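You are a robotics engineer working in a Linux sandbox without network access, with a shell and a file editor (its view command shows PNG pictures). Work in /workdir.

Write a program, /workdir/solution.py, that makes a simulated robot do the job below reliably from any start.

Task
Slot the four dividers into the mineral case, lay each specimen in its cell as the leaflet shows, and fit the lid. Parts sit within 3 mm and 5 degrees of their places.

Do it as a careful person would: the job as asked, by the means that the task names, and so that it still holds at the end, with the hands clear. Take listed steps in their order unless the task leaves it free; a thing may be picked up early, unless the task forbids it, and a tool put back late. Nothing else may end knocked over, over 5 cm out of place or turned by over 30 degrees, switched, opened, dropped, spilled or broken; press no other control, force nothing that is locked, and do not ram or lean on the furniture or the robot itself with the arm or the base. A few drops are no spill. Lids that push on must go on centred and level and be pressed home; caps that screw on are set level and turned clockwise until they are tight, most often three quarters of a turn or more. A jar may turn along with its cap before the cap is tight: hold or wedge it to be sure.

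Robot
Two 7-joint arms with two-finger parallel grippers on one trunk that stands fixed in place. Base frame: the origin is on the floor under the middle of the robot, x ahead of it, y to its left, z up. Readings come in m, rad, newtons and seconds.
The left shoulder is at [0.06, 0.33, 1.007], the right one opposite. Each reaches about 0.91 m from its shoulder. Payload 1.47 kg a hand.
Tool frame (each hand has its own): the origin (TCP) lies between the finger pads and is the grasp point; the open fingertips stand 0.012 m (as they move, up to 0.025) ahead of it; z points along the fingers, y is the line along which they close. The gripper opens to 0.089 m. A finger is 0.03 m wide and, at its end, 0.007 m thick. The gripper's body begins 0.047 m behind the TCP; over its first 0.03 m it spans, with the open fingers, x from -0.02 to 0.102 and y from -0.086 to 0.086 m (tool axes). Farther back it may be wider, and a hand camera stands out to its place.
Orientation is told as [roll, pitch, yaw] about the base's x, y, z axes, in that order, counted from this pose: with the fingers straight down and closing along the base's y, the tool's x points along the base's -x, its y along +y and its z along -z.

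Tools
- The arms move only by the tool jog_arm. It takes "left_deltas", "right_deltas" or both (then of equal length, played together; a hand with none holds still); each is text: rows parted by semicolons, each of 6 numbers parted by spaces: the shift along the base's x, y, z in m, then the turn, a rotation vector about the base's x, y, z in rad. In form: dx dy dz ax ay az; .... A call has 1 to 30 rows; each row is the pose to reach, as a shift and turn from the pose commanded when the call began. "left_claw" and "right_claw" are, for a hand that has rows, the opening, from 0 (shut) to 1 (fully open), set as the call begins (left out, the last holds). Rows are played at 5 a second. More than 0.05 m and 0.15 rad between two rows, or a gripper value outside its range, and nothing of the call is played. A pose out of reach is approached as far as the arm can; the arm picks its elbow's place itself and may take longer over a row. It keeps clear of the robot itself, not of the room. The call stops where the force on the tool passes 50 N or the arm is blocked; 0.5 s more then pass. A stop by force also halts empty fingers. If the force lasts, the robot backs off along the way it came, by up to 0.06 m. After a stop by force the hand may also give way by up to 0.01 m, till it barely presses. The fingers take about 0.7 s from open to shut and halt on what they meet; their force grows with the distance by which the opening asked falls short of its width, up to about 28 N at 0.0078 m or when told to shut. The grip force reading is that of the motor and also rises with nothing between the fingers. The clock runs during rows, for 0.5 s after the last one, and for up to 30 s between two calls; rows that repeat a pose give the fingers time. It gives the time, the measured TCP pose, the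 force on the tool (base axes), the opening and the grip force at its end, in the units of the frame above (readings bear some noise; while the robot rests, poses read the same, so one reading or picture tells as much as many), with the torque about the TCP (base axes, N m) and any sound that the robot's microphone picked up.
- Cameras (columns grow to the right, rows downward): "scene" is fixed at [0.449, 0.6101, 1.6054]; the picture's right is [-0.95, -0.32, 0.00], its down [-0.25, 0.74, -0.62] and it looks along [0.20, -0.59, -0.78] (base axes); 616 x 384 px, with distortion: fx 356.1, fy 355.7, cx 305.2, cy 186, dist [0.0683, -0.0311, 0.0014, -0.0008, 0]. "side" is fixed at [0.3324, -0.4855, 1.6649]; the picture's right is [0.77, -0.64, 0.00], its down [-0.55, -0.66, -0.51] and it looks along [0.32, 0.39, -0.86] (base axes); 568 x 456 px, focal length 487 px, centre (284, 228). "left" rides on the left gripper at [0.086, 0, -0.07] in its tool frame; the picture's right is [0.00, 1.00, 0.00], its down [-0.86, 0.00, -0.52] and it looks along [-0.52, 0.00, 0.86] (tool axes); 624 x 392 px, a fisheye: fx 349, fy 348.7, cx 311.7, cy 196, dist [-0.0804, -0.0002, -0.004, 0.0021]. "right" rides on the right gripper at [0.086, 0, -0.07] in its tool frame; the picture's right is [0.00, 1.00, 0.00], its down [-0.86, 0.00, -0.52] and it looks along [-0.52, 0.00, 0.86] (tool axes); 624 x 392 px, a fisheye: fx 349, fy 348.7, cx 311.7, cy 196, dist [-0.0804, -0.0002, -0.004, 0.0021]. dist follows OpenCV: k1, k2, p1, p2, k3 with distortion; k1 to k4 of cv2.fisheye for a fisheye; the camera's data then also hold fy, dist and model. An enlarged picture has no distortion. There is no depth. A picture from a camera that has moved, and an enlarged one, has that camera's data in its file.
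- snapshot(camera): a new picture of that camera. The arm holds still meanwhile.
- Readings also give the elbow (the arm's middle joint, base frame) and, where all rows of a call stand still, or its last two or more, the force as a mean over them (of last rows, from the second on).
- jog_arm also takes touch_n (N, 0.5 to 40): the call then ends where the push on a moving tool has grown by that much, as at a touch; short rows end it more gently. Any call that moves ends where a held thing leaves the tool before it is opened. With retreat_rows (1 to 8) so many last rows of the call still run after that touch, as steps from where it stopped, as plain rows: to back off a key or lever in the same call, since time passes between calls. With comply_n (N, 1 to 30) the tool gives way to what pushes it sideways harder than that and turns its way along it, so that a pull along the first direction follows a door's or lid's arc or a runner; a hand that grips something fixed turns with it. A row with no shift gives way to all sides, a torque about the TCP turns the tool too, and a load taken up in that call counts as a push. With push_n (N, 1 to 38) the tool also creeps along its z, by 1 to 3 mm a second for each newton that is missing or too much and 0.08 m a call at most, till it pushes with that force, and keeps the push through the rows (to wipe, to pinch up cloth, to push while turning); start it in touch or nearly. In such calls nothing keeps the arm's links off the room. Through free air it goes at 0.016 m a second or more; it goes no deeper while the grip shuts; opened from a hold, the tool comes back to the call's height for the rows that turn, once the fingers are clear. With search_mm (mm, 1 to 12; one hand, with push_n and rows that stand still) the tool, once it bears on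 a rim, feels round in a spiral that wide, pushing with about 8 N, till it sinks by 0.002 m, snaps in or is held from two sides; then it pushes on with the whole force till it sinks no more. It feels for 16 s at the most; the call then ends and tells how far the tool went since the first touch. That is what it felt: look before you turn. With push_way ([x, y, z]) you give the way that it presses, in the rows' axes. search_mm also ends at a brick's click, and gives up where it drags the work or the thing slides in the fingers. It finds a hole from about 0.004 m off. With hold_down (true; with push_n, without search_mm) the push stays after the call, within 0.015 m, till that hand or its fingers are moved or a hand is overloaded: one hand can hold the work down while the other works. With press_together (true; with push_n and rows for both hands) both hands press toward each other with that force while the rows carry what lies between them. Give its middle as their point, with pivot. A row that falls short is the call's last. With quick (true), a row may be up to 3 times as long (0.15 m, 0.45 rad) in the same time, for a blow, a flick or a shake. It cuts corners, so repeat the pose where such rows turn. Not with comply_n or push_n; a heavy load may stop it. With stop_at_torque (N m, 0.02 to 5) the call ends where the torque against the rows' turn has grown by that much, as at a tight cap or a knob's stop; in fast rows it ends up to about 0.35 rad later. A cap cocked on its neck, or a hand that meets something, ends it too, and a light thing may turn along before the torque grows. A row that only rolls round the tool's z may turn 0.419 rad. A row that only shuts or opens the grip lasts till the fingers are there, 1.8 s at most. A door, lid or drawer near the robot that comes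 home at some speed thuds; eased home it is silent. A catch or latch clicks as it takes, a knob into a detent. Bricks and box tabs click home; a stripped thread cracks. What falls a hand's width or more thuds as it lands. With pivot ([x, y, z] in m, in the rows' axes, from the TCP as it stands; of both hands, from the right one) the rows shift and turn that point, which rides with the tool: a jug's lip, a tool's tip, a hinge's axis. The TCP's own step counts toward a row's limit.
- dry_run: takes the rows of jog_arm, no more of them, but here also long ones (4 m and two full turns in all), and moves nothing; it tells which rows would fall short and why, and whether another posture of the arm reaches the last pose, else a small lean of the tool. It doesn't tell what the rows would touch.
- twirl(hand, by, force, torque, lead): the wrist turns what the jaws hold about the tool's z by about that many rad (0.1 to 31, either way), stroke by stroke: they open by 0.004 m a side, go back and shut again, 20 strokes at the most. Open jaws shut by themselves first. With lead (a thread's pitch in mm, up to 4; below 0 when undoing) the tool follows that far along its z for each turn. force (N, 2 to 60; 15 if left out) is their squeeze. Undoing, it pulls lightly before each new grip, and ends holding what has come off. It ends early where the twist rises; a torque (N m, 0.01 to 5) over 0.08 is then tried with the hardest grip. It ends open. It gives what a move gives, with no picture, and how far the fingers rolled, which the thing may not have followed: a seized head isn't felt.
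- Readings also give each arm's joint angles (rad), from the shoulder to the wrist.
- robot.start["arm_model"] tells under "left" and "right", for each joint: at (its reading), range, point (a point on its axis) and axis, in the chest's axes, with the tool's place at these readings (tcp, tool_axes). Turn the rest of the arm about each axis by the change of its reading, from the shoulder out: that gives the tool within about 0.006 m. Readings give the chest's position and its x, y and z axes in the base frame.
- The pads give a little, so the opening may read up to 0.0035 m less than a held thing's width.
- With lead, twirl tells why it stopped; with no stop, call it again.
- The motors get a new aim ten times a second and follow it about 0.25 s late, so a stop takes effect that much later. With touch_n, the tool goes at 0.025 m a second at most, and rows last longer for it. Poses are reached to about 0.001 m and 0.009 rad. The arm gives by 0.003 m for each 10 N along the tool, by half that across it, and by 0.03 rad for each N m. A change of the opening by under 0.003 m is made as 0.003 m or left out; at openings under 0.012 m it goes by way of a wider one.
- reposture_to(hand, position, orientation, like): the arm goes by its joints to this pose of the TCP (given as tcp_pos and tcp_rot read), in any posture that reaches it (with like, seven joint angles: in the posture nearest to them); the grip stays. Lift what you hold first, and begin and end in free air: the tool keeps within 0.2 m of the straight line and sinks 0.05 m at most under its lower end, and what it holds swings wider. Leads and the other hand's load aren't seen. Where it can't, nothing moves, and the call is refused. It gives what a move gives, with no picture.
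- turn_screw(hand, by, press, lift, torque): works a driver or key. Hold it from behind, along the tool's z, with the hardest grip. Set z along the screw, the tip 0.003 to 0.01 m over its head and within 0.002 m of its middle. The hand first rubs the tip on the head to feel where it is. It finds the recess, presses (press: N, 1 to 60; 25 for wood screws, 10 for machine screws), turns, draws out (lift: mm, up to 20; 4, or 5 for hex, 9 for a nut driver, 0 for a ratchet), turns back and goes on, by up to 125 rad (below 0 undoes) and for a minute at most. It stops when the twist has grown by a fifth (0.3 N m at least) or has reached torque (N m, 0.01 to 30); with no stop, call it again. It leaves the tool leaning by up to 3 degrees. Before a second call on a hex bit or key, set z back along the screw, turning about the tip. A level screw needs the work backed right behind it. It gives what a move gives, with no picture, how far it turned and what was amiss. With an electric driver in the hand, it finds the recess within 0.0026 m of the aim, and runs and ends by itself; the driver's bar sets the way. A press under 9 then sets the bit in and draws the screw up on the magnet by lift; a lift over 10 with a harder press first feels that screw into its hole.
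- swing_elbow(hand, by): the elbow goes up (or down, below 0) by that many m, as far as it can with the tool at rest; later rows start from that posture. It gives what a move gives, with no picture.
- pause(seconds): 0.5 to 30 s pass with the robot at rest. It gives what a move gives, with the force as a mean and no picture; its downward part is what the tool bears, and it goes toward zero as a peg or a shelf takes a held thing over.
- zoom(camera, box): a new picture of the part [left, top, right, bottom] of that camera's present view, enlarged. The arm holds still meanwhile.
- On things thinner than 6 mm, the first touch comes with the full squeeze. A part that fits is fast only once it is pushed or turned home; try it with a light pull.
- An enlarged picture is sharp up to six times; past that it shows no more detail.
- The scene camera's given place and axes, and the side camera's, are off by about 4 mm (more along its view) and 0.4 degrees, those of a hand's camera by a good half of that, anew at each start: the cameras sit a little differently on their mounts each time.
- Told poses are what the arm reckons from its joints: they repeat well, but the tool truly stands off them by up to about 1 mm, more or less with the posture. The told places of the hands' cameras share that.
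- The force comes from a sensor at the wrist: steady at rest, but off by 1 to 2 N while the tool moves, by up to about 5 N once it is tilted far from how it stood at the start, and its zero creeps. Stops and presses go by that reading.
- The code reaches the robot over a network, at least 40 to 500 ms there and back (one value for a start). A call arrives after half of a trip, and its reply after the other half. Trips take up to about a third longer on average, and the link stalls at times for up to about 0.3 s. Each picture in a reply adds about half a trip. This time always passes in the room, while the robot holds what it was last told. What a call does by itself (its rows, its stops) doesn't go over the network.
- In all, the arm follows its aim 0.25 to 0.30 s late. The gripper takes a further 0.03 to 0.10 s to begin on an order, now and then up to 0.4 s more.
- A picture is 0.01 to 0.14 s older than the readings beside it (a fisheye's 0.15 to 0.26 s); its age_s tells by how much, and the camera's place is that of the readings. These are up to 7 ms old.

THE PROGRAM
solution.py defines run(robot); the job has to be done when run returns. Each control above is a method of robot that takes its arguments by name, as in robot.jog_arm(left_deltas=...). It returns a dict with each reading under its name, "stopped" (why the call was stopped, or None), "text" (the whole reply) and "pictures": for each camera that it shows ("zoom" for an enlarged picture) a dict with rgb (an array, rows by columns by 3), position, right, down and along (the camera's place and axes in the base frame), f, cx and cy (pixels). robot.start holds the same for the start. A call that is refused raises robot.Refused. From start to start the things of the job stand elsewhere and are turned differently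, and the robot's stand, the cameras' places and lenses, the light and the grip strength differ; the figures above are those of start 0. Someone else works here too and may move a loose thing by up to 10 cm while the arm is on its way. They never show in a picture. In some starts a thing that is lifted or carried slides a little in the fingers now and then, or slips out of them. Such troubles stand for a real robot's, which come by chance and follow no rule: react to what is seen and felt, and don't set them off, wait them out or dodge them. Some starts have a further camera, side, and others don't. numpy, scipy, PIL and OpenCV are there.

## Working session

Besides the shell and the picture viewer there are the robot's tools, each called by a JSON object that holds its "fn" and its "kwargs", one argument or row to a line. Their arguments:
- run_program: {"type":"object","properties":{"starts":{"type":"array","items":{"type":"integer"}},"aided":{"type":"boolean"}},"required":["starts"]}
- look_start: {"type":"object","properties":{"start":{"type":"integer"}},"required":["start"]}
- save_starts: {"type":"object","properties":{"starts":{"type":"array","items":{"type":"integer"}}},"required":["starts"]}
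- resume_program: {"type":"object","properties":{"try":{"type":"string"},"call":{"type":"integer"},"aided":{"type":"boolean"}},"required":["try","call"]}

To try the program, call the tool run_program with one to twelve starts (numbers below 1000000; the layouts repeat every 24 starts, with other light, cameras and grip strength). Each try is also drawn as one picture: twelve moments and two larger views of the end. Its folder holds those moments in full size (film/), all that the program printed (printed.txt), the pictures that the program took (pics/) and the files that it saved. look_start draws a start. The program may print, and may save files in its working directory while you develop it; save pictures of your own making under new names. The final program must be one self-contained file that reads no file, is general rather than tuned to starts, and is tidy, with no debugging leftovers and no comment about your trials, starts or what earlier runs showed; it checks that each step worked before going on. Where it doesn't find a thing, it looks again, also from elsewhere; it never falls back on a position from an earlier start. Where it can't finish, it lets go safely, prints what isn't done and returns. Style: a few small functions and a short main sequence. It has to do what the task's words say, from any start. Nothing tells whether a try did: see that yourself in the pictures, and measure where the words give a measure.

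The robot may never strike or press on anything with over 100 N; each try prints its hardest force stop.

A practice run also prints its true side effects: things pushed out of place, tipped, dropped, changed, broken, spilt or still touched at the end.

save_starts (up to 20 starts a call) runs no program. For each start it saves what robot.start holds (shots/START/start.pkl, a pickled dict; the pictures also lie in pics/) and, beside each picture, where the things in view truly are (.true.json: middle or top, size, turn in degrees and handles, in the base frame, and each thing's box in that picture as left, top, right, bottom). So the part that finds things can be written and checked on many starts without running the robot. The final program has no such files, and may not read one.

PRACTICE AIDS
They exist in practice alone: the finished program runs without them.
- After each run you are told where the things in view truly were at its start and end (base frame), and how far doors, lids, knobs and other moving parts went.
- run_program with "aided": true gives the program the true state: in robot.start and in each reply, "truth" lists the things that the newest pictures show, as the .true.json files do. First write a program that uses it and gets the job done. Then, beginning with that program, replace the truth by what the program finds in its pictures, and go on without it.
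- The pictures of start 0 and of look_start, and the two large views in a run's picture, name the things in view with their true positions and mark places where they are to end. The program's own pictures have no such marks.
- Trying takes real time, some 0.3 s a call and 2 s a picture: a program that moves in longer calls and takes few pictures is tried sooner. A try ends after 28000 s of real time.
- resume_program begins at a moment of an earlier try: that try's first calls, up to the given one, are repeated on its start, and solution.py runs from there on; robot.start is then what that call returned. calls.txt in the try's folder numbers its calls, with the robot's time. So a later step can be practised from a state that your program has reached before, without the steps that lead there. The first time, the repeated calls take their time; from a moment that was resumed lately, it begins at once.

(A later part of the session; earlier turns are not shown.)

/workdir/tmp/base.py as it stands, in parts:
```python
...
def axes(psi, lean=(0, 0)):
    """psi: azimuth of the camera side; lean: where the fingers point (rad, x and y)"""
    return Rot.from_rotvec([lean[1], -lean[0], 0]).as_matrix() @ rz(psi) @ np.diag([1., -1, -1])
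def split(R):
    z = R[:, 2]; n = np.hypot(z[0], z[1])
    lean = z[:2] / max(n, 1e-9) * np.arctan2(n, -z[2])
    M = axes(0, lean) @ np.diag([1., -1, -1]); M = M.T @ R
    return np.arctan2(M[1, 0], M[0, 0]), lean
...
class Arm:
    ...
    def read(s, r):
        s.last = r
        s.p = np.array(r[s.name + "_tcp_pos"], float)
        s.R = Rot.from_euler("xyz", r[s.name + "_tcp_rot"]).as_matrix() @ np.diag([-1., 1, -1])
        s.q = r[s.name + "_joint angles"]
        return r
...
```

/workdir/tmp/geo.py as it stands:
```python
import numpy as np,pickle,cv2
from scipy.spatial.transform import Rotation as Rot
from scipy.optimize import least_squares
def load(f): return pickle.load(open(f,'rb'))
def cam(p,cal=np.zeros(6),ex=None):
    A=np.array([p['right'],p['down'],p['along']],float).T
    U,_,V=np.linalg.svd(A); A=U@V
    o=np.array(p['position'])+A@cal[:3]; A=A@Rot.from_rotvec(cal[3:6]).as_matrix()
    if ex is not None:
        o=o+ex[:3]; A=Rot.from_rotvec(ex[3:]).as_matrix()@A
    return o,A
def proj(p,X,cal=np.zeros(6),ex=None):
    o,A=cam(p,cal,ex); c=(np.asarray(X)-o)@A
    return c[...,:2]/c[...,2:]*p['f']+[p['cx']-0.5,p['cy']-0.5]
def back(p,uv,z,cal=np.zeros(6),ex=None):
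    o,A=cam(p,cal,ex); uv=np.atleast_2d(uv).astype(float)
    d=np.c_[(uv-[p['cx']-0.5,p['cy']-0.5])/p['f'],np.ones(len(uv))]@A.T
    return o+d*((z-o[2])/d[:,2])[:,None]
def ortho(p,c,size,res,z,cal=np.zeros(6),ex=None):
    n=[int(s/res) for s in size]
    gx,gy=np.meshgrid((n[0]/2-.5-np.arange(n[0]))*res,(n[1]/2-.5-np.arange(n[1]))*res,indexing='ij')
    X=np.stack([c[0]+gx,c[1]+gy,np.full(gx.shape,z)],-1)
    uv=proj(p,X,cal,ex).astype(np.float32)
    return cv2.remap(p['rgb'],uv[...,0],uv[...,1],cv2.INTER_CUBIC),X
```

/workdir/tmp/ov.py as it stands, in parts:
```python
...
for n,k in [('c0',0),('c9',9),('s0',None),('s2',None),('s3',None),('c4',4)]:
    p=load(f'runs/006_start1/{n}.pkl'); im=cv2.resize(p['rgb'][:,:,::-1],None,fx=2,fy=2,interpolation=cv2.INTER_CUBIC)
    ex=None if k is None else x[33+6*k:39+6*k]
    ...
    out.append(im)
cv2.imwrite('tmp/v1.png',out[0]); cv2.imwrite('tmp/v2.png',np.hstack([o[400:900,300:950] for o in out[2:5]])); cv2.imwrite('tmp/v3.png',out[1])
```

```bash
cd /workdir; head -24 runs/008_start1/printed.txt | cut -c1-120 | tail -20; cat > tmp/servo.py <<'E'
import sys; sys.path.insert(0,'tmp')
from geo import *
import os
cal=np.load('tmp/cal1.npy')[:6]
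C=np.array([0.6759,-0.0448])
ref=None
for k in range(44):
    f=f'runs/008_start1/t{k}.pkl'
    if not os.path.exists(f): continue
    p=load(f); o,A=cam(p)
    if ref is None: ref=p; o0,A0=o,A
    # camera reading -> tcp
    dR=Rot.from_matrix(A@A0.T); tcp=o+dR.apply(ref['tcp']-o0)
    im,X=ortho(p,C,(0.11,0.13),0.0002,0.757,cal); g=cv2.cvtColor(im,cv2.COLOR_RGB2GRAY).astype(np.float32)
    if p is ref: g0=g
    W=np.eye(2,3,dtype=np.float32); _,W=cv2.findTransformECC(g0,g,W,cv2.MOTION_EUCLIDEAN,(3,50,1e-6))
    c=np.array([g.shape[1]/2,g.shape[0]/2,1]); d=(W@c-c[:2])*0.2
    print(k,p['cmd'].round(1),'cam err',(np.r_[tcp-ref['tcp'],dR.as_rotvec()]*1000-p['cmd']).round(1),'image resid mm',d.round(2),'%.1f'%(W[1,0]*1000))
E
python3 tmp/servo.py
```

```text
0 zero cmd [0. 0. 0. 0. 0. 0.] err [ 0.  -0.2  0.2 -0.  -0.  -2. ]
1 zero cmd [0. 0. 0. 0. 0. 0.] err [ 0.  -0.2  0.2 -0.  -0.  -2. ]
2 zero cmd [0. 0. 0. 0. 0. 0.] err [ 0.  -0.2  0.2 -0.  -0.  -2. ]
3 zero cmd [0. 0. 0. 0. 0. 0.] err [ 0.  -0.2  0.2 -0.  -0.  -2. ]
pause [ 0.  -0.2  0.2]
pause [ 0.  -0.2  0.2]
pause [ 0.  -0.2  0.2]
4 x+.2 cmd [0.2 0.  0.  0.  0.  0. ] err [-0.2 -0.2  0.2 -0.  -0.  -2. ]
5 x+.2 cmd [0.4 0.  0.  0.  0.  0. ] err [-0.2  0.1  0.1 -0.  -0.  -2. ]
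6 x+.2 cmd [0.6 0.  0.  0.  0.  0. ] err [-0.4  0.1  0.4 -0.  -0.  -2. ]
7 x+.2 cmd [0.8 0.  0.  0.  0.  0. ] err [-0.6  0.1  0.3 -0.  -0.  -2. ]
8 x+.2 cmd [1. 0. 0. 0. 0. 0.] err [ 0.6 -0.3  0.4 -0.  -0.  -2. ]
9 x+.2 cmd [1.2 0.  0.  0.  0.  0. ] err [ 0.3 -0.3  0.3 -0.  -0.  -2. ]
10 y+.2 cmd [1.2 0.2 0.  0.  0.  0. ] err [ 0.3 -0.5  0.4 -0.  -0.  -2. ]
11 y+.2 cmd [1.2 0.4 0.  0.  0.  0. ] err [ 0.6  0.1  0.2 -0.  -0.  -2. ]
12 y+.2 cmd [1.2 0.6 0.  0.  0.  0. ] err [ 0.6 -0.1  0.3 -0.  -0.  -2. ]
13 y+.2 cmd [1.2 0.8 0.  0.  0.  0. ] err [ 0.6 -0.3  0.3 -0.  -0.  -2. ]
14 y+.2 cmd [1.2 1.  0.  0.  0.  0. ] err [ 0.6 -0.5  0.3 -0.  -0.  -2. ]
15 y+.2 cmd [1.2 1.2 0.  0.  0.  0. ] err [ 0.6 -0.7  0.3 -0.  -0.  -2. ]
16 rz+2 cmd [1.2 1.2 0.  0.  0.  2. ] err [ 0.7 -0.7  0.3 -0.  -0.  -4. ]
0 [0. 0. 0. 0. 0. 0.] cam err [0. 0. 0. 0. 0. 0.] image resid mm [-0. -0.] -0.0
1 [0. 0. 0. 0. 0. 0.] cam err [-0.1  0.1 -0.1  0.   0.1  0. ] image resid mm [-0.09  0.11] 0.0
2 [0. 0. 0. 0. 0. 0.] cam err [ 0.   0.  -0.1  0.   0.   0. ] image resid mm [-0.01  0.  ] 0.0
3 [0. 0. 0. 0. 0. 0.] cam err [-0.1  0.  -0.1  0.   0.   0. ] image resid mm [0.01 0.1 ] 0.0
4 [0.2 0.  0.  0.  0.  0. ] cam err [-0.3  0.  -0.1  0.   0.   0. ] image resid mm [0.02 0.1 ] 0.0
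5 [0.4 0.  0.  0.  0.  0. ] cam err [ 0.2  0.3  0.  -0.3  0.1  0.3] image resid mm [ 0.02 -0.29] -0.9
6 [0.6 0.  0.  0.  0.  0. ] cam err [ 0.   0.2  0.1 -0.2 -0.   0.2] image resid mm [ 0.14 -0.31] -0.8
7 [0.8 0.  0.  0.  0.  0. ] cam err [-0.2  0.3  0.1 -0.2 -0.   0.3] image resid mm [ 0.06 -0.31] -0.8
8 [1. 0. 0. 0. 0. 0.] cam err [ 0.5  0.   0.1  0.2 -0.1  0.1] image resid mm [-0.13 -1.3 ] -0.9
9 [1.2 0.  0.  0.  0.  0. ] cam err [ 0.2  0.   0.1  0.1 -0.2  0.1] image resid mm [-0.13 -1.19] -1.2
10 [1.2 0.2 0.  0.  0.  0. ] cam err [ 0.2 -0.2  0.1  0.1 -0.2  0.1] image resid mm [-0.13 -1.2 ] -1.1
11 [1.2 0.4 0.  0.  0.  0. ] cam err [ 0.9  0.4  0.3 -0.5 -0.   0.2] image resid mm [ 0.02 -2.05] 0.0
12 [1.2 0.6 0.  0.  0.  0. ] cam err [ 0.9  0.2  0.3 -0.5 -0.1  0.2] image resid mm [ 0.03 -2.07] 0.0
13 [1.2 0.8 0.  0.  0.  0. ] cam err [ 0.9 -0.1  0.3 -0.5 -0.1  0.2] image resid mm [ 0.12 -2.07] -0.0
14 [1.2 1.  0.  0.  0.  0. ] cam err [ 0.9 -0.2  0.3 -0.5 -0.1  0.2] image resid mm [ 0.03 -2.07] 0.0
15 [1.2 1.2 0.  0.  0.  0. ] cam err [ 0.9 -0.4  0.3 -0.5 -0.1  0.2] image resid mm [ 0.03 -2.07] 0.0
16 [1.2 1.2 0.  0.  0.  2. ] cam err [ 0.9 -0.5  0.3 -0.5 -0.1 -1.8] image resid mm [ 0.12 -2.07] 0.0
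17 [1.2 1.2 0.  0.  0.  4. ] cam err [ 0.9 -0.5  0.3 -0.5 -0.1 -3.8] image resid mm [ 0.11 -2.08] 0.0
18 [1.2 1.2 0.  0.  0.  6. ] cam err [-0.2 -0.   0.1 -0.2 -0.1  2.8] image resid mm [ 0.04 -0.59] -4.5
19 [1.2 1.2 0.  0.  0.  8. ] cam err [-0.2  0.1  0.1 -0.2 -0.   1. ] image resid mm [ 0.01 -0.57] -4.6
20 [ 1.2  1.2  0.   0.   0.  10. ] cam err [-0.2 -0.   0.1 -0.2 -0.1 -1.1] image resid mm [ 0.07 -0.64] -5.6
21 [ 1.2  1.2  0.   0.   0.  12. ] cam err [-0.2  0.1  0.1 -0.2 -0.  -3. ] image resid mm [ 0.01 -0.6 ] -5.1
22 [ 1.2  1.2 -2.   0.   0.  12. ] cam err [-0.2  0.2  0.1 -0.1  0.1 -2.9] image resid mm [-0.16 -0.32] -4.0
23 [ 1.2  1.2 -4.   0.   0.  12. ] cam err [ 0.1  0.3  0.2 -0.4  0.1 -3. ] image resid mm [-0.07 -0.38] -3.7
24 [ 1.2  1.2 -6.   0.   0.  12. ] cam err [ 0.2  0.2  0.2 -0.4  0.2 -3.2] image resid mm [ 0.01 -0.29] -3.4
25 [ 1.2  1.2 -8.   0.   0.  12. ] cam err [ 0.   0.3 -0.  -0.1 -0.1 -3.2] image resid mm [-0.12  0.04] -3.0
26 [  1.2   1.2 -10.    0.    0.   12. ] cam err [ 0.3  0.6 -0.5 -0.3  0.1 -3.3] image resid mm [-0.1   0.14] -2.8
27 [  1.2   1.2 -12.    0.    0.   12. ] cam err [ 0.3  0.4 -0.3 -0.1  0.1 -3. ] image resid mm [0.04 0.26] -2.4
28 [  1.2   1.2 -10.    0.    0.   12. ] cam err [ 0.1  0.5  0.1 -0.  -0.1 -3.3] image resid mm [0.02 0.26] -2.9
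29 [ 1.2  1.2 -8.   0.   0.  12. ] cam err [ 0.2  0.5 -0.   0.4 -0.4 -3. ] image resid mm [-0.01 -0.06] -3.6
30 [ 1.2  1.2 -6.   0.   0.  12. ] cam err [ 0.2  0.8 -0.   0.2 -0.5 -3. ] image resid mm [-0.24 -0.23] -3.7
31 [ 1.2  1.2 -4.   0.   0.  12. ] cam err [ 0.3  0.6 -0.  -0.1 -0.4 -3.1] image resid mm [ 0.03 -0.53] -4.2
33 [ 1.2  1.2 -4.   0.   0.  12. ] cam err [ 0.2  0.1 -0.2 -0.2 -0.1 -3.1] image resid mm [-0.53 -0.28] -5.0
35 [ 1.2  1.2 -4.   0.   0.  12. ] cam err [-0.1  0.3 -0.3 -0.6 -0.1 -3.1] image resid mm [ 0.17 -0.22] -3.6
37 [ 1.2  1.2 -4.   0.   0.  12. ] cam err [ 0.1  0.4 -0.3 -0.1 -0.3 -2.9] image resid mm [-0.32 -0.25] -4.5
39 [ 1.2  1.2 -4.   0.   0.  12. ] cam err [ 0.2  0.5 -0.  -0.5 -0.3 -3. ] image resid mm [ 0.05 -0.5 ] -3.5
41 [ 1.2  1.2 -4.   0.   0.  12. ] cam err [-0.1  0.8  0.1 -0.1 -0.4 -2.9] image resid mm [-0.38 -0.22] -4.0
43 [ 1.2  1.2 -4.   0.   0.  12. ] cam err [ 0.5  0.4 -0.  -0.3 -0.2 -3.1] image resid mm [ 0.11 -0.69] -3.8
```

```bash
cd /workdir; mkdir -p src; cat > src/geom.py <<'E'
# ---------------------------------------------------------------- geometry

def pose(at=(0, 0, 0), turn=(0, 0, 0)):
    """The 4x4 pose with this position and rotation vector."""
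    T = np.eye(4)
    T[:3, :3], T[:3, 3] = cv2.Rodrigues(np.array(turn, float))[0], at
    return T


def turn_of(T):
    return Rotation.from_matrix(T[:3, :3]).as_rotvec()


def yaw_of(T):
    return np.arctan2(T[1, 0] - T[0, 1], T[0, 0] + T[1, 1])


def put(T, points):
    return np.asarray(points, float) @ T[:3, :3].T + T[:3, 3]


def nudge(T, shift=(0, 0, 0), turn=(0, 0, 0)):
    """T shifted, and turned about its own origin, along the base's axes."""
    return pose(T[:3, 3] + shift, turn) @ pose(-T[:3, 3]) @ T


def wrap(angle):
    return (angle + np.pi) % (2 * np.pi) - np.pi


def box(size, middle=(0, 0, 0)):
    return np.array(list(product((-.5, .5), repeat=3))) * size + middle
E
cat > src/view.py <<'E'
# ---------------------------------------------------------------- pictures

class View:
    """An undistorted picture with the pose of its camera."""

    def __init__(self, picture, mount=np.eye(4), balance=1.0):
        told = pose(picture["position"])
        told[:3, :3] = Rotation.from_matrix(np.c_[picture["right"], picture["down"], picture["along"]]).as_matrix()
        self.camera = told @ mount
        self.f, self.centre = picture["f"], np.array([picture["cx"], picture["cy"]]) - 0.5
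        self.rgb = cv2.GaussianBlur(picture["rgb"].astype(np.float32), (0, 0), 0.8) * np.float32(balance)
        self.free = np.ones(self.rgb.shape[:2], np.uint8)

    def pixels(self, points):
        seen = (points - self.camera[:3, 3]) @ self.camera[:3, :3]
        return seen[..., :2] / np.maximum(seen[..., 2:], 1e-3) * self.f + self.centre

    def hide(self, corners, margin=0.002):
        """Leave out the part of the picture that a convex body covers."""
        hull = cv2.convexHull(self.pixels(corners).clip(-2e4, 2e4).astype(np.int32))
        width = 2 * margin * self.f / norm(corners.mean(0) - self.camera[:3, 3])
        cv2.fillConvexPoly(self.free, hull, 0)
        cv2.polylines(self.free, [hull], True, 0, max(1, int(width)))

    def colours(self, pixels):
        """The colours at a 2-d array of pixels, and which of them can be seen."""
        u, v = np.float32(pixels[..., 0]), np.float32(pixels[..., 1])
        return cv2.remap(self.rgb, u, v, cv2.INTER_LINEAR), cv2.remap(self.free, u, v, cv2.INTER_NEAREST) > 0


def outline(view, T, corners, spacing=9):
    """Points of a convex body on its outline in the picture, their pixels and outward normals."""
    ring = corners[cv2.convexHull(np.float32(view.pixels(put(T, corners))), returnPoints=False)[:, 0]]
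    ends = view.pixels(put(T, ring))
    sides = np.roll(ends, -1, 0) - ends
    lengths = norm(sides, axis=1)
    counts = np.minimum(lengths // spacing, 60).astype(int)
    side = np.repeat(np.arange(len(ring)), counts)
    share = np.concatenate([(np.arange(n) + 1) / (n + 1) for n in counts])[:, None]
    points = ring[side] * (1 - share) + np.roll(ring, -1, 0)[side] * share
    return points, view.pixels(put(T, points)), sides[side, ::-1] * [1, -1] / lengths[side, None]


def edges(view, T, corners, tint, reach):
    """Search across a body's outline for where its tint ends.

    Gives the outline's points, the pixels found for them, the normals and how clear each edge is.
    """
    points, pixels, normals = outline(view, T, corners)
    scale = view.f / norm(put(T, corners).mean(0) - view.camera[:3, 3])
    n = int(np.clip(reach * scale, 2, 60)) + 5
    if len(points):
        colour, seen = view.colours(pixels[:, None] + np.arange(-n, n + 1)[:, None] * normals[:, None])
        keep = seen[:, n - 5:n + 6].all(1)
    if not len(points) or not keep.any():
        return points[:0], pixels[:0], normals[:0], np.zeros(0)
    colour, seen, rows = colour[keep], seen[keep], np.arange(keep.sum())
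    level = uniform_filter1d(np.log(colour + 12) @ tint, 3, axis=1)
    drop = np.clip(level[:, :-8] - level[:, 8:], 0, 1) * seen[:, :-8] * seen[:, 8:]
    steep = norm(colour[:, 3:-5] - colour[:, 5:-3], axis=2)
    at = (np.sqrt(steep) * drop)[:, 1:-1].argmax(1) + 1
    for _ in range(2):
        at = np.clip(at + np.argmax([steep[rows, at + i] for i in (-1, 0, 1)], 0) - 1, 1, 2 * n - 9)
    before, peak, after = (steep[rows, at + i] for i in (-1, 0, 1))
    fine = np.clip((after - before) / np.maximum(2 * (2 * peak - before - after), 1e-6), -1, 1)
    found = pixels[keep] + (at + fine + 4 - n)[:, None] * normals[keep]
    return points[keep], found, normals[keep], drop[rows, at]


def fit(views, T, bodies, slack, reaches=(0.006, 0.003, 0.0015, 0.001)):
    """Move the pose T until the outlines of its bodies, (corners, tint), lie on edges in the views.

    slack is how far T may be off, as shifts along and turns about its own axes. Gives the
    pose and the share of the visible outline that the pictures bear out.
    """
    start, step = T, np.zeros(6)
    for reach in reaches:
        planes = []
        for view, (corners, tint) in product(views, bodies):
            points, found, normals, clear = edges(view, T, corners, tint, reach)
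            across = np.c_[normals, -((found - view.centre) * normals).sum(1) / view.f] @ view.camera[:3, :3].T
            across /= norm(across, axis=1, keepdims=True)
            planes.append(np.c_[points, across, across @ view.camera[:3, 3], clear])
        points, across, offset, clear = np.split(np.vstack(planes), [3, 6, 7], axis=1)
        if len(points) < 12:
            return start, 0.0
        for _ in range(4):
            miss = (put(T, points) * across).sum(1) - offset[:, 0]
            local = across @ T[:3, :3]
            slope = np.c_[across @ start[:3, :3], np.cross(points, local)] * slack
            weight = (clear[:, 0] > 0.3) * clear[:, 0] / (1 + (miss / (reach / 4)) ** 2) ** 2 / (reach / 2) ** 2
            step = step - np.linalg.solve(slope.T * weight @ slope + np.eye(6), slope.T @ (weight * miss) + step)
            T = start @ pose(*np.split(step * slack, 2))
    return T, np.mean((abs(miss) < 0.0005) & (clear[:, 0] > 0.3))
E
cat > src/head.py <<'E'
from itertools import product

import cv2
import numpy as np
from numpy.linalg import inv, norm
from scipy.ndimage import uniform_filter1d
from scipy.spatial.transform import Rotation

E
cat > tmp/t1.py <<'E'
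import pickle,os,time
for f in ('head','geom','view'): exec(open(f'src/{f}.py').read())
def load(f): return pickle.load(open(f,'rb'))
COL=np.array([[178,62,52],[62,110,66],[240,238,230],[68,78,160],[232,222,90],[135,80,160],[245,155,170],[55,50,48],[245,150,60]],float)
CREAM=np.array([230,212,178.])
def tint(a,b):
    d=np.log(np.add(a,12))-np.log(np.add(b,12)); return d/(d@d)*1.5
CELLS=[(a*.06,b*.068) for a in(1,0,-1) for b in (1,0,-1)]
CASE=[(box((.198,.222,.039),(0,0,.0195)),np.array([2,0,-2.]))]+[(box((.0141,.0238,0),(*c,.009)),tint(k,CREAM)) for i,(c,k) in enumerate(zip(CELLS,COL)) if i!=2]
cal=np.load('tmp/cal1.npy')[:6]; M=pose(cal[:3],cal[3:])
def draw(v,T,bodies,reach=0.001,s=2):
    im=cv2.resize(np.clip(v.rgb[:,:,::-1],0,255).astype(np.uint8),None,fx=s,fy=s,interpolation=cv2.INTER_CUBIC)
    for c,t in bodies:
        h=cv2.convexHull((((v.pixels(put(T,c))+.5)*s-.5)*16).clip(-1e6,1e6).astype(np.int32))
        cv2.polylines(im,[h],True,(0,255,0),1,cv2.LINE_AA,4)
        _,f,n,cl=edges(v,T,c,t,reach)
        for q,k in zip(f,cl): cv2.circle(im,tuple((((q+.5)*s-.5)*16).astype(int)),24,(0,0,255) if k>.3 else (255,0,255),-1,cv2.LINE_AA,4)
    return im
if __name__=='__main__':
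  T0=pose((0.6759,-0.0448,0.748))
  for d,names in (('006_start1',[f'c{k}' for k in range(12)]),('008_start1',[f't{k}' for k in range(44)])):
    for n in names:
        f=f'runs/{d}/{n}.pkl'
        if not os.path.exists(f): continue
        v=View(load(f),M); t=time.time()
        T,q=fit([v],T0,CASE,[.01,.01,.01,.03,.03,.03])
        D=inv(T0)@T
        print(n,(D[:3,3]*1e3).round(2),(turn_of(D)*1e3).round(1),round(q,2),round(time.time()-t,3))
        if n=='t11': cv2.imwrite('tmp/v1.png',draw(v,T,CASE))
E
python3 tmp/t1.py
```

```text
c0 [-0.09  0.23 -0.09] [ 5.5 -2.3  0.3] 0.92 0.018
c1 [-0.35  0.34 -0.73] [ 9.9 -4.8  0.6] 0.9 0.017
c2 [ 0.54 -0.24  0.02] [ 2.2 -3.  -0.2] 0.86 0.016
c3 [-0.24  0.36 -0.17] [2.6 2.9 1.4] 0.9 0.017
c4 [-0.1   0.41 -0.09] [1.7 3.4 2.3] 0.91 0.018
c5 [ 0.2  -0.12  0.07] [ 2.9 -0.  -0.1] 0.94 0.02
c6 [-0.25  0.03  0.09] [-0.9  3.5  1.6] 0.89 0.018
c7 [-0.3   0.01 -1.14] [ 5.5 -0.7  0.6] 1.0 0.018
c8 [ 0.22  0.13 -0.57] [ 6.5 -0.4  1.7] 0.95 0.018
c9 [ 0.34 -0.32 -0.16] [ 3.2 -0.3  0.8] 0.94 0.018
c10 [-0.02 -0.13 -0.44] [2.8 0.6 0.6] 1.0 0.016
c11 [-0.13  0.02 -0.36] [2.  2.9 0.5] 0.86 0.017
t0 [-0.1  -0.11 -0.39] [ 0.5 -3.3  1. ] 1.0 0.015
t1 [-0.19 -0.03 -0.44] [ 0.5 -3.3  1. ] 1.0 0.015
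t2 [-0.09 -0.1  -0.45] [ 0.5 -3.4  1. ] 1.0 0.017
t3 [-0.18 -0.12 -0.45] [ 0.6 -3.4  1. ] 1.0 0.017
t4 [-0.18 -0.13 -0.45] [ 0.5 -3.3  1. ] 1.0 0.015
t5 [-0.17 -0.14 -0.29] [ 0.6 -3.6  1.5] 1.0 0.015
t6 [-0.18 -0.25 -0.44] [ 0.5 -3.1  1.3] 1.0 0.015
t7 [-0.17 -0.18 -0.42] [ 0.5 -3.3  1.3] 1.0 0.016
t8 [-0.2   0.02 -0.49] [ 0.4 -3.6  1.2] 1.0 0.019
t9 [-0.22  0.02 -0.45] [ 0.5 -3.6  1.1] 1.0 0.015
t10 [-0.23  0.02 -0.46] [ 0.4 -3.6  1.1] 1.0 0.017
t11 [ 0.02 -0.14 -0.22] [ 0.6 -3.   1.1] 0.99 0.015
t12 [ 0.01 -0.15 -0.27] [ 0.5 -3.2  1.2] 0.99 0.015
t13 [ 0.02 -0.24 -0.26] [ 0.4 -3.1  1.2] 0.99 0.014
t14 [ 0.02 -0.14 -0.26] [ 0.4 -3.3  1.2] 0.99 0.016
t15 [ 0.02 -0.14 -0.26] [ 0.4 -3.3  1.2] 0.99 0.016
t16 [ 0.   -0.23 -0.27] [ 0.4 -3.3  1.2] 0.99 0.014
t17 [-0.   -0.22 -0.27] [ 0.4 -3.2  1.2] 0.99 0.015
t18 [-0.2  -0.13 -0.49] [ 1.  -3.   1.1] 0.99 0.014
t19 [-0.22 -0.11 -0.47] [ 1.1 -2.9  1.1] 0.99 0.014
t20 [-0.22 -0.16 -0.49] [ 1.1 -3.   1.1] 0.99 0.014
t21 [-0.22 -0.11 -0.47] [ 1.1 -2.9  1.1] 0.99 0.014
t22 [-0.22  0.06 -0.37] [ 0.6 -3.   1.5] 1.0 0.015
t23 [-0.05 -0.03 -0.19] [ 1.9 -3.3  0.9] 0.99 0.014
t24 [ 0.05 -0.09 -0.26] [ 1.7 -3.   0.8] 1.0 0.014
t25 [-0.11  0.05 -0.51] [ 2.2 -3.6  0.7] 1.0 0.014
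t26 [-0.16  0.02 -0.73] [ 1.9 -3.1  0.6] 1.0 0.014
t27 [-0.12 -0.12 -0.48] [ 1.6 -3.2  1. ] 1.0 0.014
t28 [-0.32 -0.11 -0.34] [ 2.  -3.2  0.7] 1.0 0.015
t29 [-0.17 -0.07 -0.49] [ 2.1 -3.2  1.1] 1.0 0.014
t30 [-0.22  0.15 -0.57] [ 1.7 -3.1  1. ] 1.0 0.014
t31 [-0.14 -0.13 -0.61] [ 1.6 -3.2  0.9] 1.0 0.014
t33 [-0.49  0.44 -0.19] [ 1.3 -3.   1.5] 0.99 0.014
t35 [-0.15 -0.26 -0.63] [ 1.8 -3.3  0.7] 1.0 0.014
t37 [-0.42  0.22 -0.63] [ 1.7 -2.9  1.2] 1.0 0.015
t39 [ 0.02 -0.14 -0.19] [ 1.8 -4.   0.6] 1.0 0.014
t41 [-0.31  0.28 -0.59] [ 1.8 -3.2  1.2] 1.0 0.014
t43 [ 0.07 -0.2  -0.33] [ 2.  -3.6  0.6] 1.0 0.014
```

```bash
cd /workdir; ls -la . src tmp runs | head -120; cat src/head.py src/geom.py src/view.py; cat tmp/base.py
```

```text
.:
total 40
drwxr-xr-x  8 agent agent 4096 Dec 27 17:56 .
drwxr-xr-x 22 root  root  4096 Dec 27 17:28 ..
drwxr-xr-x  2 agent agent 4096 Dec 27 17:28 pics
drwxr-xr-x  8 agent agent 4096 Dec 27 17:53 runs
drwxr-xr-x 26 agent agent 4096 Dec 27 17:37 shots
-rw-r--r--  1 agent agent 5536 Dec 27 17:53 solution.py
drwxr-xr-x  2 agent agent 4096 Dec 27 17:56 src
drwxr-xr-x  3 agent agent 4096 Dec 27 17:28 start0
drwxr-xr-x  2 agent agent 4096 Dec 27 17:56 tmp

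runs:
total 32
drwxr-xr-x 8 agent agent 4096 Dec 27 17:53 .
drwxr-xr-x 8 agent agent 4096 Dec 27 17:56 ..
drwxr-xr-x 3 agent agent 4096 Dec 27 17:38 003_start9
drwxr-xr-x 4 agent agent 4096 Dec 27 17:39 004_start0
drwxr-xr-x 4 agent agent 4096 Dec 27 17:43 005_start0
drwxr-xr-x 4 agent agent 4096 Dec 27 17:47 006_start1
drwxr-xr-x 4 agent agent 4096 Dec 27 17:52 007_start1
drwxr-xr-x 4 agent agent 4096 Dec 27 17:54 008_start1

src:
total 24
drwxr-xr-x 2 agent agent 4096 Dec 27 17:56 .
drwxr-xr-x 8 agent agent 4096 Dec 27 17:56 ..
-rw-r--r-- 1 agent agent  878 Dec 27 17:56 geom.py
-rw-r--r-- 1 agent agent  185 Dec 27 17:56 head.py
-rw-r--r-- 1 agent agent 5232 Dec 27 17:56 view.py

tmp:
total 13172
drwxr-xr-x 2 agent agent    4096 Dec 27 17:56 .
drwxr-xr-x 8 agent agent    4096 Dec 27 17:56 ..
-rw-r--r-- 1 agent agent    2474 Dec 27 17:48 ba.py
-rw-r--r-- 1 agent agent    4050 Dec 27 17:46 base.py
-rw-r--r-- 1 agent agent     968 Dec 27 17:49 cal1.npy
-rw-r--r-- 1 agent agent    1193 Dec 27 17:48 geo.py
-rw-r--r-- 1 agent agent     627 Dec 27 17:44 grid.py
-rw-r--r-- 1 agent agent 3713886 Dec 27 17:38 m1.png
-rw-r--r-- 1 agent agent 3750194 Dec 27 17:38 m2.png
-rw-r--r-- 1 agent agent     513 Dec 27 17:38 mont.py
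-rw-r--r-- 1 agent agent    1213 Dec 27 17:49 ov.py
-rw-r--r-- 1 agent agent     829 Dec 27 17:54 servo.py
-rw-r--r-- 1 agent agent     553 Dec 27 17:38 summ.py
-rw-r--r-- 1 agent agent   36499 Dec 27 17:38 summ.txt
-rw-r--r-- 1 agent agent    1716 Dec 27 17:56 t1.py
-rw-r--r-- 1 agent agent  954568 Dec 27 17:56 v1.png
-rw-r--r-- 1 agent agent 3306313 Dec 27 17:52 v2.png
-rw-r--r-- 1 agent agent 1663168 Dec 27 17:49 v3.png
from itertools import product

import cv2
import numpy as np
from numpy.linalg import inv, norm
from scipy.ndimage import uniform_filter1d
from scipy.spatial.transform import Rotation

# ---------------------------------------------------------------- geometry

def pose(at=(0, 0, 0), turn=(0, 0, 0)):
    """The 4x4 pose with this position and rotation vector."""
    T = np.eye(4)
    T[:3, :3], T[:3, 3] = cv2.Rodrigues(np.array(turn, float))[0], at
    return T


def turn_of(T):
    return Rotation.from_matrix(T[:3, :3]).as_rotvec()


def yaw_of(T):
    return np.arctan2(T[1, 0] - T[0, 1], T[0, 0] + T[1, 1])


def put(T, points):
    return np.asarray(points, float) @ T[:3, :3].T + T[:3, 3]


def nudge(T, shift=(0, 0, 0), turn=(0, 0, 0)):
    """T shifted, and turned about its own origin, along the base's axes."""
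    return pose(T[:3, 3] + shift, turn) @ pose(-T[:3, 3]) @ T


def wrap(angle):
    return (angle + np.pi) % (2 * np.pi) - np.pi


def box(size, middle=(0, 0, 0)):
    return np.array(list(product((-.5, .5), repeat=3))) * size + middle
# ---------------------------------------------------------------- pictures

class View:
    """An undistorted picture with the pose of its camera."""

    def __init__(self, picture, mount=np.eye(4), balance=1.0):
        told = pose(picture["position"])
        told[:3, :3] = Rotation.from_matrix(np.c_[picture["right"], picture["down"], picture["along"]]).as_matrix()
        self.camera = told @ mount
        self.f, self.centre = picture["f"], np.array([picture["cx"], picture["cy"]]) - 0.5
        self.rgb = cv2.GaussianBlur(picture["rgb"].astype(np.float32), (0, 0), 0.8) * np.float32(balance)
        self.free = np.ones(self.rgb.shape[:2], np.uint8)

    def pixels(self, points):
        seen = (points - self.camera[:3, 3]) @ self.camera[:3, :3]
        return seen[..., :2] / np.maximum(seen[..., 2:], 1e-3) * self.f + self.centre

    def hide(self, corners, margin=0.002):
        """Leave out the part of the picture that a convex body covers."""
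        hull = cv2.convexHull(self.pixels(corners).clip(-2e4, 2e4).astype(np.int32))
        width = 2 * margin * self.f / norm(corners.mean(0) - self.camera[:3, 3])
        cv2.fillConvexPoly(self.free, hull, 0)
        cv2.polylines(self.free, [hull], True, 0, max(1, int(width)))

    def colours(self, pixels):
        """The colours at a 2-d array of pixels, and which of them can be seen."""
        u, v = np.float32(pixels[..., 0]), np.float32(pixels[..., 1])
        return cv2.remap(self.rgb, u, v, cv2.INTER_LINEAR), cv2.remap(self.free, u, v, cv2.INTER_NEAREST) > 0


def outline(view, T, corners, spacing=9):
    """Points of a convex body on its outline in the picture, their pixels and outward normals."""
    ring = corners[cv2.convexHull(np.float32(view.pixels(put(T, corners))), returnPoints=False)[:, 0]]
    ends = view.pixels(put(T, ring))
    sides = np.roll(ends, -1, 0) - ends
    lengths = norm(sides, axis=1)
    counts = np.minimum(lengths // spacing, 60).astype(int)
    side = np.repeat(np.arange(len(ring)), counts)
    share = np.concatenate([(np.arange(n) + 1) / (n + 1) for n in counts])[:, None]
    points = ring[side] * (1 - share) + np.roll(ring, -1, 0)[side] * share
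    return points, view.pixels(put(T, points)), sides[side, ::-1] * [1, -1] / lengths[side, None]


def edges(view, T, corners, tint, reach):
    """Search across a body's outline for where its tint ends.

    Gives the outline's points, the pixels found for them, the normals and how clear each edge is.
    """
    points, pixels, normals = outline(view, T, corners)
    scale = view.f / norm(put(T, corners).mean(0) - view.camera[:3, 3])
    n = int(np.clip(reach * scale, 2, 60)) + 5
    if len(points):
        colour, seen = view.colours(pixels[:, None] + np.arange(-n, n + 1)[:, None] * normals[:, None])
        keep = seen[:, n - 5:n + 6].all(1)
    if not len(points) or not keep.any():
        return points[:0], pixels[:0], normals[:0], np.zeros(0)
    colour, seen, rows = colour[keep], seen[keep], np.arange(keep.sum())
    level = uniform_filter1d(np.log(colour + 12) @ tint, 3, axis=1)
    drop = np.clip(level[:, :-8] - level[:, 8:], 0, 1) * seen[:, :-8] * seen[:, 8:]
    steep = norm(colour[:, 3:-5] - colour[:, 5:-3], axis=2)
    at = (np.sqrt(steep) * drop)[:, 1:-1].argmax(1) + 1
    for _ in range(2):
        at = np.clip(at + np.argmax([steep[rows, at + i] for i in (-1, 0, 1)], 0) - 1, 1, 2 * n - 9)
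    before, peak, after = (steep[rows, at + i] for i in (-1, 0, 1))
    fine = np.clip((after - before) / np.maximum(2 * (2 * peak - before - after), 1e-6), -1, 1)
    found = pixels[keep] + (at + fine + 4 - n)[:, None] * normals[keep]
    return points[keep], found, normals[keep], drop[rows, at]


def fit(views, T, bodies, slack, reaches=(0.006, 0.003, 0.0015, 0.001)):
    """Move the pose T until the outlines of its bodies, (corners, tint), lie on edges in the views.

    slack is how far T may be off, as shifts along and turns about its own axes. Gives the
    pose and the share of the visible outline that the pictures bear out.
    """
    start, step = T, np.zeros(6)
    for reach in reaches:
        planes = []
        for view, (corners, tint) in product(views, bodies):
            points, found, normals, clear = edges(view, T, corners, tint, reach)
            across = np.c_[normals, -((found - view.centre) * normals).sum(1) / view.f] @ view.camera[:3, :3].T
            across /= norm(across, axis=1, keepdims=True)
            planes.append(np.c_[points, across, across @ view.camera[:3, 3], clear])
        points, across, offset, clear = np.split(np.vstack(planes), [3, 6, 7], axis=1)
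        if len(points) < 12:
            return start, 0.0
        for _ in range(4):
            miss = (put(T, points) * across).sum(1) - offset[:, 0]
            local = across @ T[:3, :3]
            slope = np.c_[across @ start[:3, :3], np.cross(points, local)] * slack
            weight = (clear[:, 0] > 0.3) * clear[:, 0] / (1 + (miss / (reach / 4)) ** 2) ** 2 / (reach / 2) ** 2
            step = step - np.linalg.solve(slope.T * weight @ slope + np.eye(6), slope.T @ (weight * miss) + step)
            T = start @ pose(*np.split(step * slack, 2))
    return T, np.mean((abs(miss) < 0.0005) & (clear[:, 0] > 0.3))
import numpy as np, pickle, cv2
from scipy.spatial.transform import Rotation as Rot

def rz(a): return Rot.from_rotvec([0, 0, a]).as_matrix()
def wrap(a): return (a + np.pi) % (2 * np.pi) - np.pi
def axes(psi, lean=(0, 0)):
    """psi: azimuth of the camera side; lean: where the fingers point (rad, x and y)"""
    return Rot.from_rotvec([lean[1], -lean[0], 0]).as_matrix() @ rz(psi) @ np.diag([1., -1, -1])
def split(R):
    z = R[:, 2]; n = np.hypot(z[0], z[1])
    lean = z[:2] / max(n, 1e-9) * np.arctan2(n, -z[2])
    M = axes(0, lean) @ np.diag([1., -1, -1]); M = M.T @ R
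    return np.arctan2(M[1, 0], M[0, 0]), lean
CAM = np.array([0.086, 0, -0.07]); ALONG = np.array([-0.5178, 0, 0.8555])

class Arm:
    def __init__(s, robot, name):
        s.robot, s.name = robot, name
        s.sign = 1 if name == "left" else -1
        s.S = np.array([0.06, 0.33 * s.sign, 1.007])
        s.read(robot.start)
    def read(s, r):
        s.last = r
        s.p = np.array(r[s.name + "_tcp_pos"], float)
        s.R = Rot.from_euler("xyz", r[s.name + "_tcp_rot"]).as_matrix() @ np.diag([-1., 1, -1])
        s.q = r[s.name + "_joint angles"]
        return r
    def az(s, p): return np.arctan2(p[1] - s.S[1], p[0] - s.S[0])
    def stretch(s, p, R):
        v = p - 0.2468 * R[:, 2] - s.S; a = v @ R[:, 2]
        return np.hypot(a, np.sqrt(v @ v - a * a) - 0.076)
    def go(s, p, R=None, claw=None, step=0.04, hold=1, **kw):
        p = np.array(p, float); R = s.R if R is None else R
        a0, l0 = split(s.R); a1, l1 = split(R)
        c = s.az(s.p) + s.sign * s.q[6]; a0 = c + wrap(a0 - c)
        c = s.az(p); a1 = c + wrap(a1 - c)
        n = max(1, int(np.ceil(max(np.linalg.norm(p - s.p) / step, (abs(a1 - a0) + np.linalg.norm(l1 - l0)) / 0.14))))
        path = [(s.p + (p - s.p) * t, axes(a0 + (a1 - a0) * t, l0 + (l1 - l0) * t)) for t in np.arange(1, n + 1) / n]
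        path += [path[-1]] * hold
        bp, bR = s.p, s.R
        for i in range(0, len(path), 30):
            part = path[i:i + 30]
            rows = [np.r_[q - bp, Rot.from_matrix(M @ bR.T).as_rotvec()] for q, M in part]
            bp, bR = part[-1]
            kw[s.name + "_deltas"] = ";".join(" ".join("%.5f" % v for v in r) for r in rows)
            if claw is not None: kw[s.name + "_claw"] = claw
            r = s.read(s.robot.jog_arm(**kw))
        extra = [l for l in r["text"].split("\n") if not l.startswith(("left_", "right_", "chest", "time_s")) and "allow a turn" not in l]
        print(s.name, p.round(4), "err", ((s.p - p) * 1000).round(1), np.degrees(Rot.from_matrix(s.R @ R.T).as_rotvec()).round(1), "st %.3f" % s.stretch(p, R), r["stopped"], "F", r[s.name + "_ft_force"], "w", r[s.name + "_width"], r[s.name + "_grasp_force"], "q7", s.q[6], "t", r["time_s"], extra)
        return r
    def shot(s, name, box=None):
        r = s.robot.snapshot(camera=s.name) if box is None else s.robot.zoom(camera=s.name, box=[int(b) for b in box])
        p = dict(list(r["pictures"].values())[0])
        p["tcp"] = s.p; p["R"] = s.R; p["hand"] = s.name; p["box"] = box; p["width"] = s.last[s.name + "_width"]
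        pickle.dump(p, open(f"{name}.pkl", "wb"))
        cv2.imwrite(f"{name}.png", p["rgb"][:, :, ::-1])
        return p
    def pix(s, X):
        q = s.R.T @ (np.array(X) - s.p) - CAM
        c = np.array([q[1], q @ [-0.8555, 0, -0.5178], q @ ALONG])
        th = np.arctan2(np.hypot(c[0], c[1]), c[2]); td = th * (1 - 0.08 * th * th)
        return np.array([312, 196]) + 349 * td * c[:2] / max(np.hypot(c[0], c[1]), 1e-9)
    def zoom_at(s, name, X, half):
        u = s.pix(X)
        return s.shot(name, [max(0, u[0] - half), max(0, u[1] - half), min(624, u[0] + half), min(392, u[1] + half)])
    def aim(s, X, dist, R, off=0.0):
        d = Rot.from_rotvec([0, off, 0]).apply(ALONG)
        p = np.array(X) - R @ (dist * d + CAM)
        if s.stretch(p, R) > 0.642:
            print("out of reach", p, s.stretch(p, R)); return None
        return s.go(p, R)
    def park(s):
        s.go([0.3, 0.62 * s.sign, 1.08], axes(0.9 * s.sign))
```

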